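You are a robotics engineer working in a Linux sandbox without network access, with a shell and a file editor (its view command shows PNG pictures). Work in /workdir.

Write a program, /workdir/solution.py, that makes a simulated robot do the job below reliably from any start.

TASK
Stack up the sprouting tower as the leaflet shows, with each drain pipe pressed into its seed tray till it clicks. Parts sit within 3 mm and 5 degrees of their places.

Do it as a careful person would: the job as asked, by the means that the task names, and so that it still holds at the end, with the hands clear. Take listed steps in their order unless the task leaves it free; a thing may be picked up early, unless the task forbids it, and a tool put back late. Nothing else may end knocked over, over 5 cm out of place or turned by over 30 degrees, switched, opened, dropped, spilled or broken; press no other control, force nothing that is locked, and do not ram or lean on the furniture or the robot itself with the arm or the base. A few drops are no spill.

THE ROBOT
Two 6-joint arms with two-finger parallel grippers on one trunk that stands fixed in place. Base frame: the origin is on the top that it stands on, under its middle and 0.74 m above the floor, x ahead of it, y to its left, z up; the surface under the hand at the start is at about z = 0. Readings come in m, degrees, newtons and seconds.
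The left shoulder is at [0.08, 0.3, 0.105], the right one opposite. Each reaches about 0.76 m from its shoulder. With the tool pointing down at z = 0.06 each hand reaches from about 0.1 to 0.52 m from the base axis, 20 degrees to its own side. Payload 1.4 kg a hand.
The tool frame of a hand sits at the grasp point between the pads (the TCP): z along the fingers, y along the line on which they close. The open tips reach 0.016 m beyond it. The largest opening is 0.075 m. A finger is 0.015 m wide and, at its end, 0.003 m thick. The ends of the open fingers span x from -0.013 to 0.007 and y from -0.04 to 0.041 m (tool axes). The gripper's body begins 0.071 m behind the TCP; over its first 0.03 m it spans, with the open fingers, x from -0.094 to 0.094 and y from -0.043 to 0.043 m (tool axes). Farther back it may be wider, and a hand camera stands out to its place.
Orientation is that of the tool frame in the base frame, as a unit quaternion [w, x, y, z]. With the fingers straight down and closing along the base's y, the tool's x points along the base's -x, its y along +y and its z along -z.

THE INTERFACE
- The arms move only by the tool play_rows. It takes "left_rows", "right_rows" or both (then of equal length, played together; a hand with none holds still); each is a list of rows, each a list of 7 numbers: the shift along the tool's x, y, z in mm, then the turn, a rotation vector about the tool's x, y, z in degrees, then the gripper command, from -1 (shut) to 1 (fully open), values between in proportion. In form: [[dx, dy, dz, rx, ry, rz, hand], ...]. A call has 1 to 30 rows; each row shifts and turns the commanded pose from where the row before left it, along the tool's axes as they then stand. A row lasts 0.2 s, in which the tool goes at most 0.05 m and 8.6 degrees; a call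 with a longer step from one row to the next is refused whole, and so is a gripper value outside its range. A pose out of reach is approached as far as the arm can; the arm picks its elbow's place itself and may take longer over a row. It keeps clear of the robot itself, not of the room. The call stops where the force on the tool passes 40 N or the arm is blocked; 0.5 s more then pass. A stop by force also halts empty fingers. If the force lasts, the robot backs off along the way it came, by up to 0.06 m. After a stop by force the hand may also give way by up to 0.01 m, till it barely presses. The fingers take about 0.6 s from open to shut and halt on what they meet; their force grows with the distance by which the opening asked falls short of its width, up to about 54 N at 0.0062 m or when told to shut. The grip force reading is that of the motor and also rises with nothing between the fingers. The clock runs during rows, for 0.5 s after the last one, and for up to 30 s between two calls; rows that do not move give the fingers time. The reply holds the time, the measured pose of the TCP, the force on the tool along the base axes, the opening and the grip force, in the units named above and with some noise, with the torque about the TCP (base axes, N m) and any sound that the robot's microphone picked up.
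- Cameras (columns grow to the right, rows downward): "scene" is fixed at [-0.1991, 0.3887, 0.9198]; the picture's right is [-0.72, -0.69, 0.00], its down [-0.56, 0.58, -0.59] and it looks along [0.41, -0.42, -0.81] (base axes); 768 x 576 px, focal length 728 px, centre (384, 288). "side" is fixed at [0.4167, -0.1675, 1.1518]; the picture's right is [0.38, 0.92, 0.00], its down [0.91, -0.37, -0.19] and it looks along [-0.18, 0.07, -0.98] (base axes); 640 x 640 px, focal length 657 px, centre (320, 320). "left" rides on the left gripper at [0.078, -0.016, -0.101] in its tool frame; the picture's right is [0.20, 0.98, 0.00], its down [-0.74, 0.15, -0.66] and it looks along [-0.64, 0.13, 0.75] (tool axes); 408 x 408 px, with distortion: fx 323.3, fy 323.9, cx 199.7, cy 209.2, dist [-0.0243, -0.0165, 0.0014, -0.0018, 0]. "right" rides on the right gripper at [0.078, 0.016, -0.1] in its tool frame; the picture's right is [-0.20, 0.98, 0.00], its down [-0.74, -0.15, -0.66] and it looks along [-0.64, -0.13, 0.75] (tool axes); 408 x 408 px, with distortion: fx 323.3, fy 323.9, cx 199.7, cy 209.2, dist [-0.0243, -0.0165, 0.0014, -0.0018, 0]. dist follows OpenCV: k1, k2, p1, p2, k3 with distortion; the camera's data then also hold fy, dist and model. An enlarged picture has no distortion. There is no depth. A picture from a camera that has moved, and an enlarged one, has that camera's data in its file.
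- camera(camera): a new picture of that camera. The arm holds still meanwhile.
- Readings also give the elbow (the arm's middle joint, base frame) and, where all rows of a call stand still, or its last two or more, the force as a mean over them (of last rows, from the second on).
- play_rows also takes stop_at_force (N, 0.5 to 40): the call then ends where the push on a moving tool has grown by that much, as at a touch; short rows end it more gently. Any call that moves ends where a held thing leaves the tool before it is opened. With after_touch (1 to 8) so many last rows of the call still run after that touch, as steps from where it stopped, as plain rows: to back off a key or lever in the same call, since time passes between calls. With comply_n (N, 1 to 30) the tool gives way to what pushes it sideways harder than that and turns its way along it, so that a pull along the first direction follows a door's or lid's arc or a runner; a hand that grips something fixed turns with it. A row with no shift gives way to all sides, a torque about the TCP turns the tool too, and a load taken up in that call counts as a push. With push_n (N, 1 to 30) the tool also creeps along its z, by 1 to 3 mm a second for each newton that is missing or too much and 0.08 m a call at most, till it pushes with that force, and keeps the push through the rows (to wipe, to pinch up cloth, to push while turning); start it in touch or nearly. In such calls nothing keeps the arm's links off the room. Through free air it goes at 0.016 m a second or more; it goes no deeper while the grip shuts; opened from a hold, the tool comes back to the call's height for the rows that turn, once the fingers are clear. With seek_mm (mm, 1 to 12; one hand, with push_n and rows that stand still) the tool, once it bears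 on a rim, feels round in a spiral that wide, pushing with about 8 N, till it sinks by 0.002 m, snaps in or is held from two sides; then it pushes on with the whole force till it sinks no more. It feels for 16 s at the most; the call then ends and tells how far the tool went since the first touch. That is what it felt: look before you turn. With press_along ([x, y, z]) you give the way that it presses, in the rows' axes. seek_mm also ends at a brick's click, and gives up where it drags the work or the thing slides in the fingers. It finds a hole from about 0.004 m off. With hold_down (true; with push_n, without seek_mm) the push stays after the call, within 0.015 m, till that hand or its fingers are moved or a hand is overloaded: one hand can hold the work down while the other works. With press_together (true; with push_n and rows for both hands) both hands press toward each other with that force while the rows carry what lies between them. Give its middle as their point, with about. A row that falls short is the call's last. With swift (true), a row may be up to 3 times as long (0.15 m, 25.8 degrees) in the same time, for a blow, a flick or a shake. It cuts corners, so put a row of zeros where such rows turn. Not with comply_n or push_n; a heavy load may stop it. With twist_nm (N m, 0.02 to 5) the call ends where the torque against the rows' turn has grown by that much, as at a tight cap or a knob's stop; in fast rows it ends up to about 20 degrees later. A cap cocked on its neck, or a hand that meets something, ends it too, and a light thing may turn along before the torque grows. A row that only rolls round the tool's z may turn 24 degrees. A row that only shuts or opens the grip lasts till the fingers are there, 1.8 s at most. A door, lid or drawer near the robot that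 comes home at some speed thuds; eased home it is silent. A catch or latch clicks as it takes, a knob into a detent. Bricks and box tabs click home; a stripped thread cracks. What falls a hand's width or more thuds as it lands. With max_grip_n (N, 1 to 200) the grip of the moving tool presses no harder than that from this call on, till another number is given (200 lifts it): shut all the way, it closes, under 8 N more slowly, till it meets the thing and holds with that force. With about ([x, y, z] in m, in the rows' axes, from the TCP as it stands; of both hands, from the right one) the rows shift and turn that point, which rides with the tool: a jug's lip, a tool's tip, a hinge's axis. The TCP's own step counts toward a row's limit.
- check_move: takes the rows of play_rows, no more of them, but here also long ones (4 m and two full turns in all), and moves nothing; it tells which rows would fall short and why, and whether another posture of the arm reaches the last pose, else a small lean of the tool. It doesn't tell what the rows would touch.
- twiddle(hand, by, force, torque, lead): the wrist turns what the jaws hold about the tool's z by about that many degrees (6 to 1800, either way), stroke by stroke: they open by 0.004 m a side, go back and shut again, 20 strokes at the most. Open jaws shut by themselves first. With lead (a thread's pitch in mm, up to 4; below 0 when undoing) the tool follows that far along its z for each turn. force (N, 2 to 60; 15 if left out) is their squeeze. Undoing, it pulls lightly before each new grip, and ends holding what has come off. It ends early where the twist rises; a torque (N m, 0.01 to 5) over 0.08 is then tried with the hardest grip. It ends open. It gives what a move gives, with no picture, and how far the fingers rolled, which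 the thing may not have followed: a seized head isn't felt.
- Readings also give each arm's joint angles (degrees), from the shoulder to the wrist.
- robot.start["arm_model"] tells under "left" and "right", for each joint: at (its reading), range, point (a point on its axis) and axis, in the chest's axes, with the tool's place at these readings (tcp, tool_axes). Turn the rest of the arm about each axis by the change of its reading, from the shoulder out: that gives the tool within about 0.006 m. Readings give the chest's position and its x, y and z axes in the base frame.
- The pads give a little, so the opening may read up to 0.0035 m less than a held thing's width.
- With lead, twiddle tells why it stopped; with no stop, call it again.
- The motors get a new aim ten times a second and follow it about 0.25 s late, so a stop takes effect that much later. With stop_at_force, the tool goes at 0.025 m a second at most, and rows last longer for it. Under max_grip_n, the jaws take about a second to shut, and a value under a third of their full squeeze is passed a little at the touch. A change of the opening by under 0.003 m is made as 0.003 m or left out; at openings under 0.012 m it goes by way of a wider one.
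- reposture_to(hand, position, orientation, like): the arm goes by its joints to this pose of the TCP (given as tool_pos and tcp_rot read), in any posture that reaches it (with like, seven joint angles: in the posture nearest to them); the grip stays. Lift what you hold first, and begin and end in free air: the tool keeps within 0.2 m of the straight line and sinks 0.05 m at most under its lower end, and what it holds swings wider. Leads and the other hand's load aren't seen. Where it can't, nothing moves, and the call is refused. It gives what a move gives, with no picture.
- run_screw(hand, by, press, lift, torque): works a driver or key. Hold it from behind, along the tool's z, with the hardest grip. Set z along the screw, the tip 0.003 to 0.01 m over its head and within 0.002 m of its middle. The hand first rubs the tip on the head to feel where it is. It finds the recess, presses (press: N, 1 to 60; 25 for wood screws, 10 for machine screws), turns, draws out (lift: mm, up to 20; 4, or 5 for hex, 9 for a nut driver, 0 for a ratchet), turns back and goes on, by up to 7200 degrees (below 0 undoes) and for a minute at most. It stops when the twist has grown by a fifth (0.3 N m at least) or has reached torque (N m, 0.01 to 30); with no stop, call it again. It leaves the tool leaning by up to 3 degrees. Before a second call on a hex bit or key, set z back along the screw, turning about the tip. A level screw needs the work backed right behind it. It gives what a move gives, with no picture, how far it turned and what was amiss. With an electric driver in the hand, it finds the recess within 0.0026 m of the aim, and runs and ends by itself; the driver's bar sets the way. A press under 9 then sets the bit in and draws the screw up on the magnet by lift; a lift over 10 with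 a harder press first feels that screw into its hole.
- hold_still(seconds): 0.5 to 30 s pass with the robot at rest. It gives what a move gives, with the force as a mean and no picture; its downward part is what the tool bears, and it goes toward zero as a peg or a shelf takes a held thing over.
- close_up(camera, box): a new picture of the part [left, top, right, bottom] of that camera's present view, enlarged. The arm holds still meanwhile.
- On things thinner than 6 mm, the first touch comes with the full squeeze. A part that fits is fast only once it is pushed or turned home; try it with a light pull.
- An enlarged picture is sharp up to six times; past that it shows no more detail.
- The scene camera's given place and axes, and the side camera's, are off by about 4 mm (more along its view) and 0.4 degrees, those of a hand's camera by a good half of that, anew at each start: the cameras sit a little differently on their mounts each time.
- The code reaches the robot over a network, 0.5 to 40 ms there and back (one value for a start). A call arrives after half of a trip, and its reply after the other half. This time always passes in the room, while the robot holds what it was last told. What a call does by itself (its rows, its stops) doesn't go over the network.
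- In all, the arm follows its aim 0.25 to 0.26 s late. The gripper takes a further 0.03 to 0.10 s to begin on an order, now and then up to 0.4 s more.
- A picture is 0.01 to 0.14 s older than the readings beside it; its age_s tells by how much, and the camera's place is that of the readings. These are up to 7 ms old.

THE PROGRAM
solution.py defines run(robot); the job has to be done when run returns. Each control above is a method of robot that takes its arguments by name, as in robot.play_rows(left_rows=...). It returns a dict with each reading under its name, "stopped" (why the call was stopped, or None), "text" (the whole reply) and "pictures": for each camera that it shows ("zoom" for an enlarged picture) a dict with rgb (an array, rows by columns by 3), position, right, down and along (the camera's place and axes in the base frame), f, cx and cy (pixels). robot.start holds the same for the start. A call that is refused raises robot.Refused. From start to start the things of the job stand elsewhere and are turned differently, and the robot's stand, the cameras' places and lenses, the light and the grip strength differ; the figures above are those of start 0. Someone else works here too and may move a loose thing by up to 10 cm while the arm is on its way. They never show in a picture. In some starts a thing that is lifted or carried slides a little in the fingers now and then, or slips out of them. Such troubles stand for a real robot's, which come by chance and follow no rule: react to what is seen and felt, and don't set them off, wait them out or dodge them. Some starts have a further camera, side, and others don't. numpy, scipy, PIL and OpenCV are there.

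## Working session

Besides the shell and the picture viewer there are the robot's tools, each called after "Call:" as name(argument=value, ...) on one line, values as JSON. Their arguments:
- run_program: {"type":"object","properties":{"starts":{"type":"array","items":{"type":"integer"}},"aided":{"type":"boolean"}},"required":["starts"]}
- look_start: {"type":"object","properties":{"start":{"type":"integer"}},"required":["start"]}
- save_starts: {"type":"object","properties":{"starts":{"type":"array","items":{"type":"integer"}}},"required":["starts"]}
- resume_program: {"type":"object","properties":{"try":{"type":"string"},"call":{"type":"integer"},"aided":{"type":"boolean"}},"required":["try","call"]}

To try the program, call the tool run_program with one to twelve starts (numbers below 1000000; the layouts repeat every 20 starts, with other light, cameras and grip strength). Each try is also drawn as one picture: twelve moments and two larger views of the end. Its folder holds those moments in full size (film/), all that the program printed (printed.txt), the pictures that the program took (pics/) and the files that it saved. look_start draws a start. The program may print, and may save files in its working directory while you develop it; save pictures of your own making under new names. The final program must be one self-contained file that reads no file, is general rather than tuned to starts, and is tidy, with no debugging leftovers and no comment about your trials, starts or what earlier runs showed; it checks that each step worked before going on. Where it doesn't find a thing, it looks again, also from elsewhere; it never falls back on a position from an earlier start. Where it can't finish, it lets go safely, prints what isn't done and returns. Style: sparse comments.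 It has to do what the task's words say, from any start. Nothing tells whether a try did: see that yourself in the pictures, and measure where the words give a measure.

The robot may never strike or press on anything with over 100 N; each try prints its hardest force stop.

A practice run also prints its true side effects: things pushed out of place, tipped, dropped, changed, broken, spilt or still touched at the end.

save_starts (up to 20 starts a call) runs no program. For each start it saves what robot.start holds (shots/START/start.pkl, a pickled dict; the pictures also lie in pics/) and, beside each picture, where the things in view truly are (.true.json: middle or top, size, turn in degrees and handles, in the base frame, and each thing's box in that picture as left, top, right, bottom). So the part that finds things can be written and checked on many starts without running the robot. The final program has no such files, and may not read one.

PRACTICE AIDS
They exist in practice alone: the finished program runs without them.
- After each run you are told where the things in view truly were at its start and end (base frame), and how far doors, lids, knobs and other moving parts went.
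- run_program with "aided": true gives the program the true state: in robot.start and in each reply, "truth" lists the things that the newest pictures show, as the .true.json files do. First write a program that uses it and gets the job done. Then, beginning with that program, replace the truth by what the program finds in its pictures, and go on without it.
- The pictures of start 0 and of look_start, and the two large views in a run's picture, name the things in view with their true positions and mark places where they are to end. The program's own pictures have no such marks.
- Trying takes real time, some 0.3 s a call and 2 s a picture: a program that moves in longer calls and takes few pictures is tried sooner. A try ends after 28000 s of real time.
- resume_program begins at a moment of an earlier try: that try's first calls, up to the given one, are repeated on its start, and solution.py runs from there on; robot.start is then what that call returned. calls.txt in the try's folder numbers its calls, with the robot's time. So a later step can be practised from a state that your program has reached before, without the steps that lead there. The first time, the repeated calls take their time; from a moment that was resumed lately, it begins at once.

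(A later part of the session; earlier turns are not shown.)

View /tmp/m_bell.png

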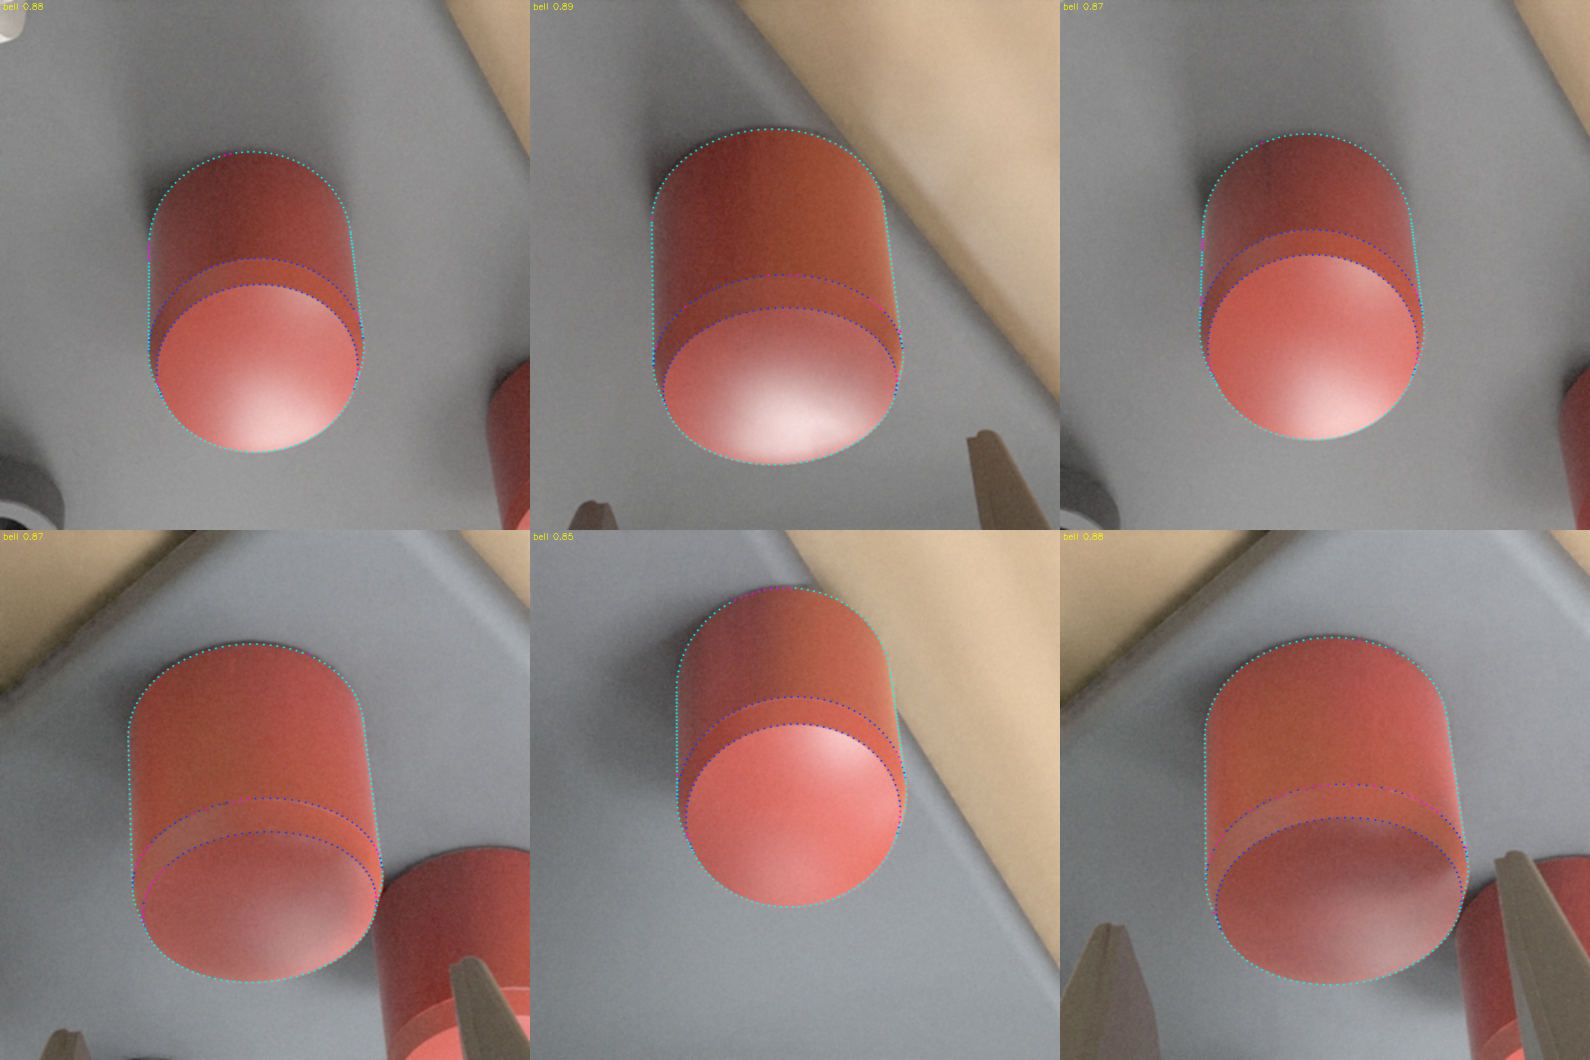

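```bash
cd /workdir && ls && wc -l src/*.py dev/*.py && cat build.sh && cat src/a_base.py src/b_shapes.py
```

```text
__pycache__
build.sh
dev
mont.py
pics
runs
shots
solution.py
src
start0
   123 src/a_base.py
   210 src/b_shapes.py
   188 src/c_fit.py
   187 src/d_arm.py
   175 src/e_find.py
   182 src/f_plan.py
   146 src/g_room.py
   602 src/h_job.py
    55 dev/dims.py
    29 dev/dims2.py
    27 dev/dims3.py
    20 dev/draw.py
   106 dev/hook.py
    23 dev/kin.py
     2 dev/load.py
    30 dev/p1.py
    18 dev/p2.py
    34 dev/p3.py
    44 dev/p4.py
    33 dev/p5.py
    19 dev/plot.py
    14 dev/rec.py
    61 dev/rig.py
    33 dev/run.py
    20 dev/t1.py
     6 dev/t10.py
    32 dev/t11.py
    20 dev/t12.py
    21 dev/t13.py
    14 dev/t14.py
    15 dev/t2.py
    23 dev/t3.py
    17 dev/t4.py
    11 dev/t5.py
    22 dev/t6.py
    24 dev/t7.py
     6 dev/t8.py
    19 dev/t9.py
  2611 total
cd /workdir; if [ "$1" = final ]; then cat src/*.py > solution.py; else cat src/*.py dev/hook.py > solution.py; fi; python3 -m py_compile solution.py
import functools
import math
import numpy as np
import cv2
from scipy.sparse.csgraph import dijkstra
from scipy.spatial import ConvexHull
from scipy.spatial.distance import cdist
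from scipy.spatial.transform import Rotation

UP = np.array([0.0, 0.0, 1.0])


def unit(v):
    v = np.asarray(v, float)
    return v / max(math.sqrt(v @ v), 1e-12)


def rot(axis, deg):
    return cv2.Rodrigues(unit(axis) * math.radians(deg))[0]


def rotvec(R):
    return np.degrees(Rotation.from_matrix(R).as_rotvec())


def from_rotvec(v):
    return cv2.Rodrigues(np.radians(v))[0]


def pose(R, p):
    T = np.eye(4)
    T[:3, :3], T[:3, 3] = R, p
    return T


def inv(T):
    return pose(T[:3, :3].T, -T[:3, :3].T @ T[:3, 3])


def apply(T, p):
    return np.asarray(p) @ T[:3, :3].T + T[:3, 3]


def angle(a, b):
    return math.degrees(math.acos(max(-1.0, min(1.0, float(unit(a) @ unit(b))))))


def heading(deg):
    return np.array([math.cos(math.radians(deg)), math.sin(math.radians(deg)), 0.0])


def bearing(v):
    return math.degrees(math.atan2(v[1], v[0]))


def wrap(deg):
    return (deg + 180.0) % 360.0 - 180.0


def tool_axes(yaw, lean=0.0):
    """Fingers down with the hand facing `yaw`, then swung `lean` degrees that way."""
    return rot(UP, yaw) @ rot([0, 1, 0], -lean) @ np.diag([-1.0, 1.0, -1.0])


# ---------------------------------------------------------------- kinematics

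SHOULDER_R, SHOULDER_Z, UPPER, FORE, FORE_RISE = 0.02, 0.105, 0.264, 0.245, 0.06
WRIST_DROP, WRIST_IN_TOOL = 0.074, np.array([-0.044, 0.0, -0.1663])
Q_LOW = np.array([-148.0, -88.0, 2.0, -88.0, -88.0, -118.0])
Q_HIGH = np.array([148.0, 118.0, 175.0, 88.0, 88.0, 118.0])


def arm_base(side):
    return np.array([0.06, 0.3 if side == "left" else -0.3, 0.0])


def forward(side, q):
    """The tool's pose, and the points that the links run through, for joint angles q."""
    y = [0, 1, 0]
    R = rot(UP, q[0])
    shoulder = arm_base(side) + R @ [SHOULDER_R, 0, SHOULDER_Z]
    R = R @ rot(y, q[1])
    elbow = shoulder + R @ [0, 0, UPPER]
    R = R @ rot(y, q[2] - 90)
    knee = elbow + R @ [0.05, 0, FORE_RISE]
    wrist = elbow + R @ [FORE, 0, FORE_RISE]
    R = R @ rot(y, q[3] - 90)
    hand = wrist + R @ [0, 0, -WRIST_DROP]
    R = R @ rot([1, 0, 0], q[4]) @ rot(UP, q[5]) @ np.diag([-1.0, 1.0, -1.0])
    return pose(R, hand - R @ WRIST_IN_TOOL), np.array([shoulder, elbow, knee, wrist, hand])


def inverse(side, T):
    """Joint angles for a tool pose, and how many degrees are left to the nearest limit."""
    R = T[:3, :3]
    w = T[:3, 3] + R @ WRIST_IN_TOOL - arm_base(side)
    q0 = math.atan2(w[1], w[0])
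    c, s = math.cos(q0), math.sin(q0)
    M = np.array([[c, s, 0], [-s, c, 0], [0, 0, 1]]) @ R * [-1.0, 1.0, -1.0]
    q4 = math.asin(max(-1.0, min(1.0, -M[1, 2])))
    pitch = math.atan2(M[0, 2], M[2, 2])
    q5 = math.atan2(M[1, 0], M[1, 1])
    r = math.hypot(w[0], w[1]) + WRIST_DROP * math.sin(pitch) - SHOULDER_R
    z = w[2] + WRIST_DROP * math.cos(pitch) - SHOULDER_Z
    fore = math.hypot(FORE, FORE_RISE)
    cos_bend = (r * r + z * z - UPPER ** 2 - fore ** 2) / (2 * UPPER * fore)
    bend = math.acos(max(-1.0, min(1.0, cos_bend)))
    q1 = math.atan2(r, z) - math.atan2(fore * math.sin(bend), UPPER + fore * math.cos(bend))
    q2 = bend + math.atan2(FORE_RISE, FORE)
    q = np.degrees([q0, q1, q2, pitch + math.pi - q1 - q2, q4, q5])
    q[3] = wrap(q[3])
    stretch = math.degrees(bend) - 22.0 if cos_bend < 1 else -22.0 - 300 * (cos_bend - 1)
    return q, min(float(np.min(np.minimum(q - Q_LOW, Q_HIGH - q))), stretch)


def jacobian(side, q, point):
    """Shift of a point that rides with the tool (m) and turn of the tool (degrees), per degree of each joint."""
    T, (shoulder, elbow, _, wrist, hand) = forward(side, q)
    across = heading(q[0] + 90)
    swing = rot(across, q[1] + q[2] + q[3] - 180) @ heading(q[0])
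    axes = np.array([UP, across, across, across, swing, -T[:3, 2]])
    levers = point - np.array([arm_base(side), shoulder, elbow, wrist, hand, hand])
    return np.vstack([np.cross(axes, levers).T * math.pi / 180, axes.T])


# ---------------------------------------------------------------- shapes

class Shape:
    """A solid of revolution; the outline runs anticlockwise in (radius, height), in mm.

    A third number marks a corner that shows as a line on the surface, and gives its weight.
    """

    def __init__(self, name, colour, outline):
        self.name, self.colour = name, colour
        self.a = np.array([v[:2] for v in outline], float) * 1e-3
        self.b = np.roll(self.a, -1, 0)
        self.crease = np.array([v[2] if len(v) > 2 else 0.0 for v in outline])
        d = self.b - self.a
        self.normal = np.c_[d[:, 1], -d[:, 0]] / np.linalg.norm(d, axis=1)[:, None]
        self.radius, self.low, self.high = self.a[:, 0].max(), self.a[:, 1].min(), self.a[:, 1].max()
        self.middle = np.array([0, 0, (self.low + self.high) / 2])
        self.extent = math.hypot(self.radius, (self.high - self.low) / 2)
        self.small = self.extent < 0.03
        self.flat = np.abs(d[:, 1]) < 1e-9
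        self.side = ~self.flat & (self.a[:, 0] + self.b[:, 0] > 0)

    def first_hit(self, eye, points):
        """Where the rays from eye meet the solid, as a fraction of the way to the points."""
        D = points - eye
        dz = np.where(np.abs(D[:, 2]) < 1e-9, 1e-9, D[:, 2])[:, None]
        a, b = self.a[self.flat], self.b[self.flat]
        t = (a[:, 1] - eye[2]) / dz
        r = np.hypot(eye[0] + t * D[:, :1], eye[1] + t * D[:, 1:2])
        ok = (t > 0) & (r >= np.minimum(a[:, 0], b[:, 0])) & (r <= np.maximum(a[:, 0], b[:, 0]))
        best = np.where(ok, t, np.inf).min(1)
        a, b = self.a[self.side], self.b[self.side]
        k = (b[:, 0] - a[:, 0]) / (b[:, 1] - a[:, 1])
        r0, dr = a[:, 0] + k * (eye[2] - a[:, 1]), k * dz
        qa = (D[:, :2] ** 2).sum(1)[:, None] - dr ** 2
        qa = np.where(np.abs(qa) < 1e-14, 1e-14, qa)
        qb = (D[:, :2] @ eye[:2])[:, None] - r0 * dr
        disc = qb ** 2 - qa * (eye[:2] @ eye[:2] - r0 ** 2)
        root = np.sqrt(np.maximum(disc, 0))
        for t in ((-qb - root) / qa, (-qb + root) / qa):
            z = eye[2] + t * dz
            ok = (disc > 0) & (t > 0) & (z >= np.minimum(a[:, 1], b[:, 1])) & (z <= np.maximum(a[:, 1], b[:, 1]))
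            best = np.minimum(best, np.where(ok, t, np.inf).min(1))
        return best

    def distance(self, points):
        rz = np.c_[np.hypot(points[:, 0], points[:, 1]), points[:, 2]]
        real = self.flat | self.side
        a, d = self.a[real], (self.b - self.a)[real]
        gap = rz[:, None] - a
        gap = gap - d * np.clip((gap * d).sum(2) / (d * d).sum(1), 0, 1)[..., None]
        low, high = np.minimum(a[:, 1], a[:, 1] + d[:, 1]), np.maximum(a[:, 1], a[:, 1] + d[:, 1])
        wall = a[:, 0] + (rz[:, 1:] - a[:, 1]) * d[:, 0] / np.where(high > low, d[:, 1], 1)
        within = ((rz[:, 1:] >= low) & (rz[:, 1:] < high) & (wall > rz[:, :1])).sum(1) % 2
        return np.sqrt((gap ** 2).sum(2).min(1)) * (1 - 2 * within)

    def rings(self, n=20):
        t = np.linspace(0, 2 * np.pi, n, endpoint=False)
        return np.vstack([np.c_[r * np.cos(t), r * np.sin(t), np.full(n, z)] for r, z in self.a if r > 0])

    def contours(self, eye, step):
        """Edges seen from eye: points, tangents, outward normals, weights, and which lie on the outline."""
        parts = []
        for i, (r, z) in enumerate(self.a):
            n0, n1 = self.normal[i - 1], self.normal[i]
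            convex = n0[0] * n1[1] - n0[1] * n1[0] > 0
            if r < 1e-4 or not (convex or self.crease[i]):
                continue
            n = max(12, int(2 * np.pi * r / step))
            phi = (np.arange(n) + 0.5) * 2 * np.pi / n
            c, s, zero = np.cos(phi), np.sin(phi), np.zeros(n)
            dr, dz = eye[0] * c + eye[1] * s - r, eye[2] - z
            f0, f1 = n0[0] * dr + n0[1] * dz > 0, n1[0] * dr + n1[1] * dz > 0
            w = np.where(f0 & f1, self.crease[i], ((f0 ^ f1) & convex) * 1.0)
            m = n0 + n1
            parts.append(np.c_[r * c, r * s, zero + z, -s, c, zero, m[0] * c, m[0] * s, zero + m[1], w, f0 ^ f1])
        rho, toward = math.hypot(eye[0], eye[1]), math.atan2(eye[1], eye[0])
        for a, b, (nr, nz) in zip(self.a, self.b, self.normal):
            n = int(round(np.linalg.norm(b - a) / step))
            if nr < 0.3 or n == 0 or abs(a[0] * nr - nz * (eye[2] - a[1])) >= nr * rho:
                continue
            half = math.acos((a[0] * nr - nz * (eye[2] - a[1])) / (nr * rho))
            rz = a + ((np.arange(n) + 0.5) / n)[:, None] * (b - a)
            for phi in (toward - half, toward + half):
                c, s = math.cos(phi), math.sin(phi)
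                rest = [-nz * c, -nz * s, nr, nr * c, nr * s, nz, 1.0, 1.0]
                parts.append(np.c_[rz[:, 0] * c, rz[:, 0] * s, rz[:, 1], np.tile(rest, (n, 1))])
        E = np.vstack(parts)
        E = E[E[:, 9] > 0]
        ray = E[:, :3] - eye
        out = np.cross(ray, E[:, 3:6])
        out *= (np.sign((out * E[:, 6:9]).sum(1)) / np.maximum(np.linalg.norm(out, axis=1), 1e-12))[:, None]
        hit = self.first_hit(eye, E[:, :3] + out * 6e-5)
        seen = hit > 1 - 6e-4 / np.linalg.norm(ray, axis=1)
        return E[seen, :3], E[seen, 3:6], out[seen], E[seen, 9], np.isinf(hit[seen]) & (E[seen, 10] > 0)


class Body:
    """A shape at a pose; the turn about its own axis has no meaning."""

    def __init__(self, shape, T):
        self.shape, self.T, self.extent = shape, T, shape.extent

    @property
    def origin(self):
        return self.T[:3, 3]

    @property
    def axis(self):
        return self.T[:3, 2]

    @property
    def middle(self):
        return apply(self.T, self.shape.middle)

    def at(self, height):
        return self.origin + self.axis * height

    def moved(self, T):
        return Body(self.shape, T @ self.T)

    def first_hit(self, eye, points):
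        back = inv(self.T)
        return self.shape.first_hit(apply(back, eye), apply(back, points))

    def distance(self, points):
        return self.shape.distance((points - self.origin) @ self.T[:3, :3])


def turn_onto(a, b):
    axis = np.cross(a, b)
    return rot(axis if np.linalg.norm(axis) > 1e-9 else np.cross(a, [0.6, 0.8, 0.01]), angle(a, b))


def body_at(shape, point, axis=UP, height=0.0):
    """A body whose axis passes through point, at that height above its origin."""
    return Body(shape, pose(turn_onto(UP, axis), np.asarray(point) - unit(axis) * height))


class Convex:
    def __init__(self, points, planes=None):
        self.points = np.asarray(points, float)
        self.planes = np.unique(ConvexHull(self.points).equations.round(6), axis=0) if planes is None else planes
        self.middle = self.points.mean(0)
        self.extent = np.linalg.norm(self.points - self.middle, axis=1).max()

    def moved(self, T, margin=0.0):
        normals = self.planes[:, :3] @ T[:3, :3].T
        return Convex(apply(T, self.points), np.c_[normals, self.planes[:, 3] - normals @ T[:3, 3] - margin])

    def first_hit(self, eye, points):
        slope = (points - eye) @ self.planes[:, :3].T
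        slope = np.where(np.abs(slope) < 1e-12, 1e-12, slope)
        t = -(self.planes[:, :3] @ eye + self.planes[:, 3]) / slope
        enter, leave = np.where(slope < 0, t, 0).max(1), np.where(slope > 0, t, np.inf).min(1)
        return np.where(enter < leave, enter, np.inf)

    def distance(self, points):
        return (points @ self.planes[:, :3].T + self.planes[:, 3]).max(1)


def box(x, y, z):
    corners = [(a, b, c) for a in x for b in y for c in z]
    return Convex(corners, np.c_[np.vstack([-np.eye(3), np.eye(3)]), [x[0], y[0], z[0], -x[1], -y[1], -z[1]]])


@functools.lru_cache(maxsize=None)
def rod(length, radius):
    rings = ((-0.9 * radius, 0.55), (-0.3 * radius, 1.08), (length + 0.3 * radius, 1.08), (length + 0.9 * radius, 0.55))
    return Convex([heading(a) * radius * r + UP * z for z, r in rings for a in range(0, 360, 45)])


def bar(a, b, radius):
    d = np.subtract(b, a)
    return rod(round(math.sqrt(d @ d), 3), radius).moved(pose(turn_onto(UP, d), a))


# A finger in sections: z, its extent in x, and its inner and outer face in y (mm).
FINGER = np.array([(16, -5, 7, 0, 2.5), (-10, -30, 7, 0, 7), (-33, -50, 7, 0.5, 17), (-46, -76, 7, 1, 25), (-62, -94, 7, 1, 26)])
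FINGER_PIECES = [Convex([(x * 1e-3, y * 1e-3, s[0] * 1e-3) for s in pair for x in s[1:3] for y in s[3:5]])
                 for pair in zip(FINGER, FINGER[1:])]
PALM = box((-0.096, 0.008), (-0.05, 0.05), (-0.09, -0.06))
MOTORS = box((-0.08, -0.008), (-0.036, 0.036), (-0.21, -0.09))
CAMERA_MOUNT = box((0.0, 0.1), (-0.03, 0.03), (-0.125, -0.095))


def hand_solids(T, opening, margin=0.0):
    sides = [T @ pose(np.diag([1.0, s, 1.0]), [0, s * opening / 2, 0]) for s in (1, -1)]
    return [piece.moved(S, margin) for S in sides for piece in FINGER_PIECES] + [PALM.moved(T, margin)]


def arm_solids(side, q, opening, margin=0.0):
    T, joints = forward(side, q)
    joints = [arm_base(side), *joints]
    links = [bar(a, b, 0.042 + margin) for a, b in zip(joints, joints[1:])]
    return links + [MOTORS.moved(T, margin), CAMERA_MOUNT.moved(T, margin)] + hand_solids(T, opening, margin)


BASIN = Shape("basin", "white", [(0, 0), (57, 0), (60, 3), (60, 45.5, 0.2), (59.5, 46, 0.3), (56, 46, 0.2), (55, 45, 0.3),
                                 (55, 6.5, 0.1), (0, 6.5)])
TRAY = Shape("tray", "green", [(5, 0), (51.5, 0, 0.1), (53.5, 2, 0.1), (53.5, 8), (58, 8), (58, 48, 0.4), (56, 48, 0.3),
                               (55, 47, 0.2), (55, 11.4), (8.6, 11.4, 0.1), (8.6, 16, 0.4), (6.4, 16, 0.4), (5, 14.6, 0.4)])
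PIPE = Shape("pipe", "white", [(0, 0), (3.4, 0, 0.4), (4.8, 1.6, 0.3), (4.8, 7, 0.2), (8, 7, 0.5), (8, 9, 0.5), (6, 9, 0.3),
                               (6, 21.9, 0.15), (5, 23, 0.3), (3.55, 23, 0.7), (3.55, 12), (0, 12)])
MESH = Shape("mesh", "white", [(14, 0), (53.5, 0, 0.2), (53.5, 5, 0.2), (16.6, 5), (16.6, 18, 0.3), (15, 18, 0.2), (14, 17, 0.3)])
BELL = Shape("bell", "red", [(0, 24), (11, 24), (11, 0, 0.6), (12.2, 0, 0.2), (13, 1.5), (13, 23.7, 0.3), (12, 27, 0.3), (0, 27)])
LID = Shape("lid", "dark green", [(0, 8), (50.5, 8), (50.5, 0), (52, 0, 0.1), (53.5, 2, 0.1), (53.5, 8), (58, 8, 0.2),
                                  (58, 10.5, 0.2), (12, 14.5, 0.2), (12, 30, 0.4), (10, 32, 0.4), (0, 32)])
```

```bash
cd /workdir && cat src/c_fit.py src/d_arm.py
```

```text
# ---------------------------------------------------------------- fitting shapes to pictures

def ramp(x, low, high):
    return np.clip((x - low) / (high - low), 0.0, 1.0)


def colour_match(rgb, colour):
    r, g, b = rgb[..., 0], rgb[..., 1], rgb[..., 2]
    top = np.maximum(np.maximum(r, g), b) + 6.0
    if colour == "red":
        return ramp((r - np.maximum(g, b)) / top, 0.33, 0.5)
    if colour == "white":
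        return ramp((top - 6.0 - np.minimum(np.minimum(r, g), b)) / top, 0.38, 0.26)
    return ramp((g - np.maximum(r, b)) / top, 0.06, 0.16)


class View:
    """A picture without distortion, from a camera at T."""

    def __init__(self, picture, T, hiders=()):
        self.rgb = np.ascontiguousarray(picture["rgb"], np.float32)
        self.T, self.eye, self.hiders = T, T[:3, 3], list(hiders)
        self.f, self.centre = float(picture["f"]), np.array([picture["cx"], picture["cy"]], float)
        self.size = np.array(self.rgb.shape[1::-1], float)

    def project(self, points):
        c = (np.asarray(points) - self.eye) @ self.T[:3, :3]
        return self.centre + self.f * c[..., :2] / np.maximum(c[..., 2:], 1e-3)

    def depth(self, points):
        return (np.asarray(points) - self.eye) @ self.T[:3, 2]

    def ray(self, uv):
        xy = (np.asarray(uv, float) - self.centre) / self.f
        return np.concatenate([xy, np.ones_like(xy[..., :1])], -1) @ self.T[:3, :3].T

    def on_level(self, uv, z):
        d = self.ray(uv)
        return self.eye + d * (z - self.eye[2]) / np.minimum(d[..., 2:], -1e-3)

    def inside(self, uv, border=0.0):
        return np.all((uv > border) & (uv < self.size - border), -1)

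    def sample(self, uv, image=None):
        uv = np.asarray(uv, np.float32) - 0.5
        return cv2.remap(self.rgb if image is None else image, uv[..., 0], uv[..., 1], cv2.INTER_LINEAR,
                         borderMode=cv2.BORDER_REPLICATE)


class Edges:
    """A body's visible edges in some views, and the picture edges that lie across each of them."""

    def __init__(self, body, views, others, reach, count, plain=False):
        rows = [self.gather(body, v, others, reach, count, plain) for v in views]
        rows = [r for r in rows if r is not None]
        self.n = 0
        if rows:
            self.uv, self.normal, self.J, self.weight, self.outer, self.at, self.strength = map(np.concatenate, zip(*rows))
            self.n = len(self.uv)

    @staticmethod
    def gather(body, view, others, reach, count, plain):
        shape, R = body.shape, body.T[:3, :3]
        depth = view.depth(body.middle)
        if depth < 0.02:
            return None
        span = min(shape.extent, 0.6 * view.size.max() * depth / view.f)
        step = max(span * 16 / count, 2.5 * depth / view.f)
        P, _, out, weight, outer = shape.contours(apply(inv(body.T), view.eye), step)
        P, out = apply(body.T, P), out @ R.T
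        uv = view.project(P)
        keep = view.inside(uv, 4) & (view.depth(P) > 0.02)
        for other in list(others) + view.hiders:
            if keep.any():
                hit = other.first_hit(view.eye, P[keep] + out[keep] * 2e-4)
                if isinstance(other, Body) and other.shape.colour[-5:] == shape.colour[-5:]:
                    outer[keep] &= np.isinf(hit)
                keep[keep] = hit > 0.997
        if keep.sum() < 3:
            return None
        P, out, uv, weight, outer = P[keep], out[keep], uv[keep], weight[keep], outer[keep]
        normal = out @ view.T[:3, :2]
        size = np.linalg.norm(normal, axis=1)[:, None]
        normal /= size
        move = out * view.f / (view.depth(P)[:, None] * size)
        J = np.c_[move, np.cross(P - body.middle, move) @ R[:, :2]]

        offsets = np.arange(-reach - 4, reach + 5)
        line = uv[:, None] + normal[:, None] * offsets[None, :, None]
        along = normal[:, None, ::-1] * [1.3, -1.3]
        strip = (view.sample(line) + view.sample(line + along) + view.sample(line - along)) / 3
        ahead, behind = 0.6 * strip[:, 4:-2] + 0.4 * strip[:, 5:-1], 0.6 * strip[:, 2:-4] + 0.4 * strip[:, 1:-5]
        rise = np.linalg.norm(ahead - behind, axis=2)
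        level = (ahead + behind).mean(2) / 2 + 40.0
        left, mid, right = rise[:, :-2], rise[:, 1:-1], rise[:, 2:]
        peak = (mid > left) & (mid >= right) & view.inside(line[:, 4:-4], 2)
        at = offsets[4:-4] + np.clip(0.5 * (left - right) / np.minimum(left - 2 * mid + right, -1e-6), -0.5, 0.5)
        contrast = (mid / level[:, 1:-1]) ** 2
        strength = peak * contrast / (contrast + 0.09 ** 2)
        if not plain:
            inner, beyond = (strip[:, 1:-7] + strip[:, 2:-6]) / 2, (strip[:, 7:-1] + strip[:, 8:]) / 2
            own, there = colour_match(inner, shape.colour), colour_match(beyond, shape.colour)
            if shape.colour == "white":
                there = there * ramp(beyond.mean(2) / (inner.mean(2) + 1), 0.7, 0.95)
            strength *= (0.15 + 0.85 * own) * np.where(outer[:, None], 1 - 0.6 * there, 0.3 + 0.7 * colour_match(beyond, shape.colour))
        best = np.argsort(-strength, 1)[:, :min(10, 2 + reach // 3)]
        return uv, normal, J, weight, outer, np.take_along_axis(at, best, 1), np.take_along_axis(strength, best, 1)

    def search(self, root, offset, reach, rng):
        """The shifts that fit best, by annealed sampling; root is a square root of the prior's covariance."""
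        grid = np.arange(-reach - 1, reach + 1.1, 0.5)
        A = self.J @ root
        spread, V = np.linalg.eigh(A.T @ A / self.n)
        spread = np.sqrt(np.maximum(spread, 1e-12))
        centre = np.linalg.solve(root, -offset)
        seeds, blur = np.zeros((1, 5)), reach / 2.2
        while blur > 0.7:
            tries = np.repeat(seeds, 1200 // len(seeds), 0)
            tries = np.vstack([seeds, tries + (rng.standard_normal(tries.shape) * np.minimum(1.0, 0.8 * blur / spread)) @ V.T])
            blur /= 1.7
            table = (self.strength[:, :, None] * np.exp(-0.5 * ((grid - self.at[:, :, None]) / max(blur, 0.8)) ** 2)).max(1)
            table = (table * self.weight[:, None]).astype(np.float32)
            index = np.clip(((tries @ A.T - grid[0]) * 2 + 0.5).astype(np.int32), 0, len(grid) - 1)
            score = table.ravel()[index + np.arange(self.n) * len(grid)].sum(1) / self.weight.sum()
            score -= 0.004 * ((tries - centre) ** 2).sum(1)
            seeds = tries[np.argsort(-score)[:24]]
        chosen = [seeds[0]]
        for s in seeds:
            if len(chosen) < 4 and all(np.abs(A @ (s - c)).mean() > 1.0 for c in chosen):
                chosen.append(s)
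        return [root @ s for s in chosen]

    def polish(self, x, information, offset):
        for blur in (1.6, 1.2, 1.0, 0.8, 0.8, 0.8):
            gap = self.at - (self.J @ x)[:, None]
            like = self.strength * np.exp(-0.5 * (gap / blur) ** 2)
            k = like.argmax(1)[:, None]
            gap, like = np.take_along_axis(gap, k, 1)[:, 0], np.take_along_axis(like, k, 1)[:, 0]
            w = like * self.weight / 1.5 ** 2
            H = self.J.T @ (self.J * w[:, None]) + information
            x = x + np.linalg.solve(H, self.J.T @ (w * gap) - information @ (x + offset))
        return (like * self.weight).sum() / self.weight.sum(), x, H


def nudged(body, x):
    R = Rotation.from_rotvec(body.T[:3, :2] @ x[3:]).as_matrix() @ body.T[:3, :3]
    return Body(body.shape, pose(R, body.middle + x[:3] - R @ body.shape.middle))


def fit(guess, views, shift, tilt, others=(), plain=False, count=260):
    """Lay a body on the pictures, starting from a guess that is off by about shift (m) and tilt (degrees).

    Either may be a matrix whose columns are the errors to expect. A plain fit goes by edges of any colour.
    The result carries score (the share of its edges that were found), seen (their number) and doubt (m).
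    """
    rng, prior = np.random.default_rng(0), np.zeros((5, 5))
    shift, tilt = np.dot(np.eye(3), shift), np.radians(np.dot(guess.T[:3, :2].T, tilt))
    prior[:3, :3], prior[3:, 3:] = shift @ shift.T, tilt @ tilt.T
    information, root = np.linalg.inv(prior), np.linalg.cholesky(prior)
    scale = max(v.f / max(v.depth(guess.middle), 0.05) for v in views)
    error = np.linalg.norm(shift, 2) + 0.6 * guess.shape.extent * np.linalg.norm(tilt, 2)
    reach = int(np.clip(2.2 * error * scale, 5, 60))
    body, offset = Body(guess.shape, guess.T), np.zeros(5)
    body.score, body.seen, body.support, body.doubt = 0.0, 0, 0.0, 1.0
    for reach in (reach, max(5, reach // 3), 4, 3):
        edges = Edges(body, views, others, reach, count, plain)
        if edges.n < 12:
            body.score = 0.0
            break
        starts = edges.search(root, offset, reach, rng) if reach > 4 else [np.zeros(5)]
        results = [edges.polish(x, information, offset) for x in starts]
        score, x, H = max(results, key=lambda r: r[0] - 0.004 * (r[1] + offset) @ information @ (r[1] + offset))
        body, offset = nudged(body, x), offset + x
        body.score, body.seen, body.support = score, edges.n, (score - 0.3) * edges.weight.sum()
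        body.covariance = np.linalg.inv(H)
        body.doubt = math.sqrt(np.linalg.eigvalsh(body.covariance[:3, :3])[-1])
    return body


def track(body, views, shift, tilt, others=()):
    """A fit from a good guess. The glossy pipe takes on the colours round it, so these don't count for it."""
    return fit(body, views, shift, tilt, others, body.shape is PIPE)


def refind(body, view, others=(), shifts=(0.006, 0.014)):
    return max((fit(fit(body, [view], s, 5, others), [view], 0.002, 2, others) for s in shifts), key=lambda b: b.score)


# ---------------------------------------------------------------- one arm

OPEN = 0.075
STICTION = np.array([0.3, 0.7, 1.0, 0.9, 0.7, 0.8])
JITTER = np.array([0.12, 0.18, 0.18, 0.12, 0.1, 0.1])
JOINT_SETS = [[j for j in range(6) if k >> j & 1] for k in range(1, 64)]


class Setback(Exception):
    """A step went wrong in a way that a fresh look and another try may put right."""


def between(A, B, s):
    turn = from_rotvec(rotvec(A[:3, :3].T @ B[:3, :3]) * s)
    return pose(A[:3, :3] @ turn, A[:3, 3] + (B[:3, 3] - A[:3, 3]) * s)


def shifted(T, d):
    return pose(T[:3, :3], T[:3, 3] + d)


def steps_between(A, B, shift, turn):
    return max(np.linalg.norm(B[:3, 3] - A[:3, 3]) / shift, np.linalg.norm(rotvec(A[:3, :3].T @ B[:3, :3])) / turn)


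def line(A, B, shift=0.012, turn=3.0):
    n = max(1, math.ceil(steps_between(A, B, shift, turn)))
    return [between(A, B, (i + 1) / n) for i in range(n)]


def camera_pose(picture):
    axes = np.array([picture["right"], picture["down"], picture["along"]], float).T
    return pose(Rotation.from_matrix(axes).as_matrix(), picture["position"])


class Camera:
    """offset is how far things appear in it from where the room's map has them."""

    def __init__(self, robot, name):
        picture = robot.start["pictures"][name]
        self.robot, self.name, self.offset = robot, name, np.zeros(3)
        self.lens = {k: picture[k] for k in ("f", "cx", "cy", "rgb")}
        self.T = camera_pose(picture)

    def shoot(self, T, points):
        """A picture of the part of the view that shows these points from the camera pose T, or of all of it."""
        view = View(self.lens, T)
        low, high = np.zeros(2), view.size
        if points is not None:
            uv = view.project(points)
            half = np.clip(((uv.max(0) - uv.min(0)) / view.size).max() / 2, 1 / 12, 1 / 2) * view.size
            middle = np.clip((uv.max(0) + uv.min(0)) / 2, half, view.size - half)
            low, high = middle - half, middle + half
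        return self.robot.close_up(camera=self.name, box=[int(round(v)) for v in (*low, *high)])["pictures"]["zoom"]

    def look(self, points=None, hiders=()):
        return View(self.shoot(self.T, points), self.T, hiders)


class Arm:
    """Moves one arm in spite of its joints' friction: each joint is aimed past its goal by what it takes to slip.

    held is the part in the fingers, in the tool's frame; exit is the shift that takes the hand out of a tight place.
    """

    def __init__(self, robot, side):
        self.robot, self.side = robot, side
        self.camera = Camera(robot, side)
        self.read(robot.start)
        self.aim, self.grip = self.T, 1.0
        self.given_mount = inv(self.T) @ self.camera.T
        self.mount = self.given_mount
        self.slip = np.array([-STICTION, STICTION])
        self.offset, self.blind = np.zeros(3), 0.005
        self.hold = self.held = self.exit = None

    def read(self, reply):
        w, x, y, z = reply[self.side + "_tcp_rot"]
        self.T = pose(Rotation.from_quat([x, y, z, w]).as_matrix(), reply[self.side + "_tool_pos"])
        a, s = reply[self.side + "_joint angles"], 1 if self.side == "right" else -1
        self.q = np.array([s * a[0], a[1], a[3], a[4], s * (90 - a[5]), -s * a[6]], float)
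        self.opening = reply[self.side + "_grip_width"]
        self.reply = reply

    def sync(self):
        """Make the aim known again, by setting it to where the tool is."""
        x, y, z, w = map(float, Rotation.from_matrix(self.T[:3, :3]).as_quat())
        self.aim = self.T
        try:
            self.read(self.robot.reposture_to(hand=self.side, position=self.T[:3, 3].tolist(), orientation=[w, x, y, z]))
        except self.robot.Refused:
            pass

    def play(self, aims, grips=None, **options):
        rows, poses, last = [], [], self.aim
        for i, aim in enumerate(aims):
            for T in line(last, aim, 0.048, 8.3):
                step, last = inv(last) @ T, T
                rows.append([*map(float, step[:3, 3] * 1e3), *map(float, rotvec(step[:3, :3])),
                             self.grip if grips is None else float(grips[i])])
                poses.append(T)
        self.grip = rows[-1][6]
        size = math.ceil(len(rows) / math.ceil(len(rows) / 30))
        for i in range(0, len(rows), size):
            self.read(self.robot.play_rows(**{self.side + "_rows": rows[i:i + size]}, **options))
            self.aim = poses[i:i + size][-1]
            if self.reply["stopped"]:
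                reason = self.reply["stopped"]
                self.sync()
                raise Setback(f"the {self.side} arm stopped: {reason}")

    def lead(self):
        return inverse(self.side, self.aim)[0] - self.q

    def follow(self, path, rest=1, **options):
        """Go through a list of joint angles, one for each row."""
        lead, last, aims = np.clip(self.lead(), *self.slip), self.q, []
        for q in path:
            moving = np.abs(q - last) > 0.04
            lead = np.where(moving, np.where(q > last, self.slip[1], self.slip[0]), lead)
            last = np.where(moving, q, last)
            aims.append(forward(self.side, np.clip(q + lead, Q_LOW, Q_HIGH))[0])
        self.play(aims + aims[-1:] * rest, **options)

    def sweep(self, corners):
        path = []
        for a, b in zip(corners, corners[1:]):
            n = int(np.abs((b - a) * [1, 1, 0.9, 0.8, 0.7, 0.6]).max() / 3.5) + 2
            path += [a + (b - a) * (1 - math.cos(math.pi * (k + 1) / n)) / 2 for k in range(n)]
        self.follow(path, 2)

    def glide(self, goal, shift=0.012, rest=1, **options):
        self.follow([inverse(self.side, T)[0] for T in line(self.T, goal, shift, shift * 250)], rest, **options)

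    def jog(self, change, rest=0, learn=True):
        """Turn the joints whose change isn't zero, and leave the others slack."""
        before = self.q
        lead = np.where(change > 0, self.slip[1], np.where(change < 0, self.slip[0], self.slip.mean(0)))
        self.play([forward(self.side, np.clip(before + change + lead, Q_LOW, Q_HIGH))[0]] * (1 + rest))
        for j in np.flatnonzero(change) if learn else ():
            way = int(change[j] > 0)
            gain = 0.5 if abs(self.q[j] - before[j]) > 0.12 else 0.8
            edge = self.slip[way, j] + gain * np.clip(before[j] + change[j] - self.q[j], -0.5, 0.5)
            self.slip[way, j] = np.clip(edge, (2 * way - 1) * STICTION[j] - 0.9, (2 * way - 1) * STICTION[j] + 0.9)

    def error(self, goal, point):
        return np.r_[apply(goal, point) - apply(self.T, point), rotvec(goal[:3, :3] @ self.T[:3, :3].T)]

    def settle(self, goal, point=(0, 0, 0), across=0.0006, along=0.0012, turn=1.0, axis=UP, tries=7, learn=True):
        """Bring a point of the tool to its place at the goal, with as few joints as will do."""
        W = np.eye(6) / turn
        W[:3, :3] = np.eye(3) / across + np.outer(axis, axis) * (1 / along - 1 / across)
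        for n in range(tries + 1):
            e = W @ self.error(goal, point)
            good = max(np.linalg.norm(e[:3]), np.linalg.norm(e[3:])) < 1
            if good or n == tries:
                return good
            J = W @ jacobian(self.side, self.q, apply(self.T, point))
            noise = (J ** 2).sum(0) * JITTER ** 2
            options = []
            for js in JOINT_SETS:
                change = np.zeros(6)
                change[js] = np.linalg.solve(J[:, js].T @ J[:, js] + 0.05 * np.eye(len(js)), J[:, js].T @ e)
                options.append((((e - J @ change) ** 2).sum() + 0.5 * noise[js].sum() + 0.05 * change @ change, js, change))
            change = min(options, key=lambda o: o[0])[2]
            self.jog(change, int(np.abs(change).max() > 0.8), learn)

    def relax(self):
        return forward(self.side, self.q + self.slip.mean(0))[0]

    def set_opening(self, opening, **options):
        self.grip = float(np.clip(2 * opening / OPEN - 1, -1, 1))
        self.play([self.aim], **options)

    def look(self, points=None, hiders=()):
        picture = self.camera.shoot(self.T @ self.mount, points)
        self.T = camera_pose(picture) @ inv(self.given_mount)
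        return View(picture, self.T @ self.mount, [*hand_solids(self.T, self.opening, self.blind), *hiders])


def hull(body, margin):
    """Points round a body, for framing it in a picture."""
    a = np.linspace(0, 2 * np.pi, 12, endpoint=False)
    r, s = body.shape.radius + margin, body.shape
    return apply(body.T, [(r * math.cos(t), r * math.sin(t), z) for t in a for z in (s.low - margin, s.high + margin)])
```

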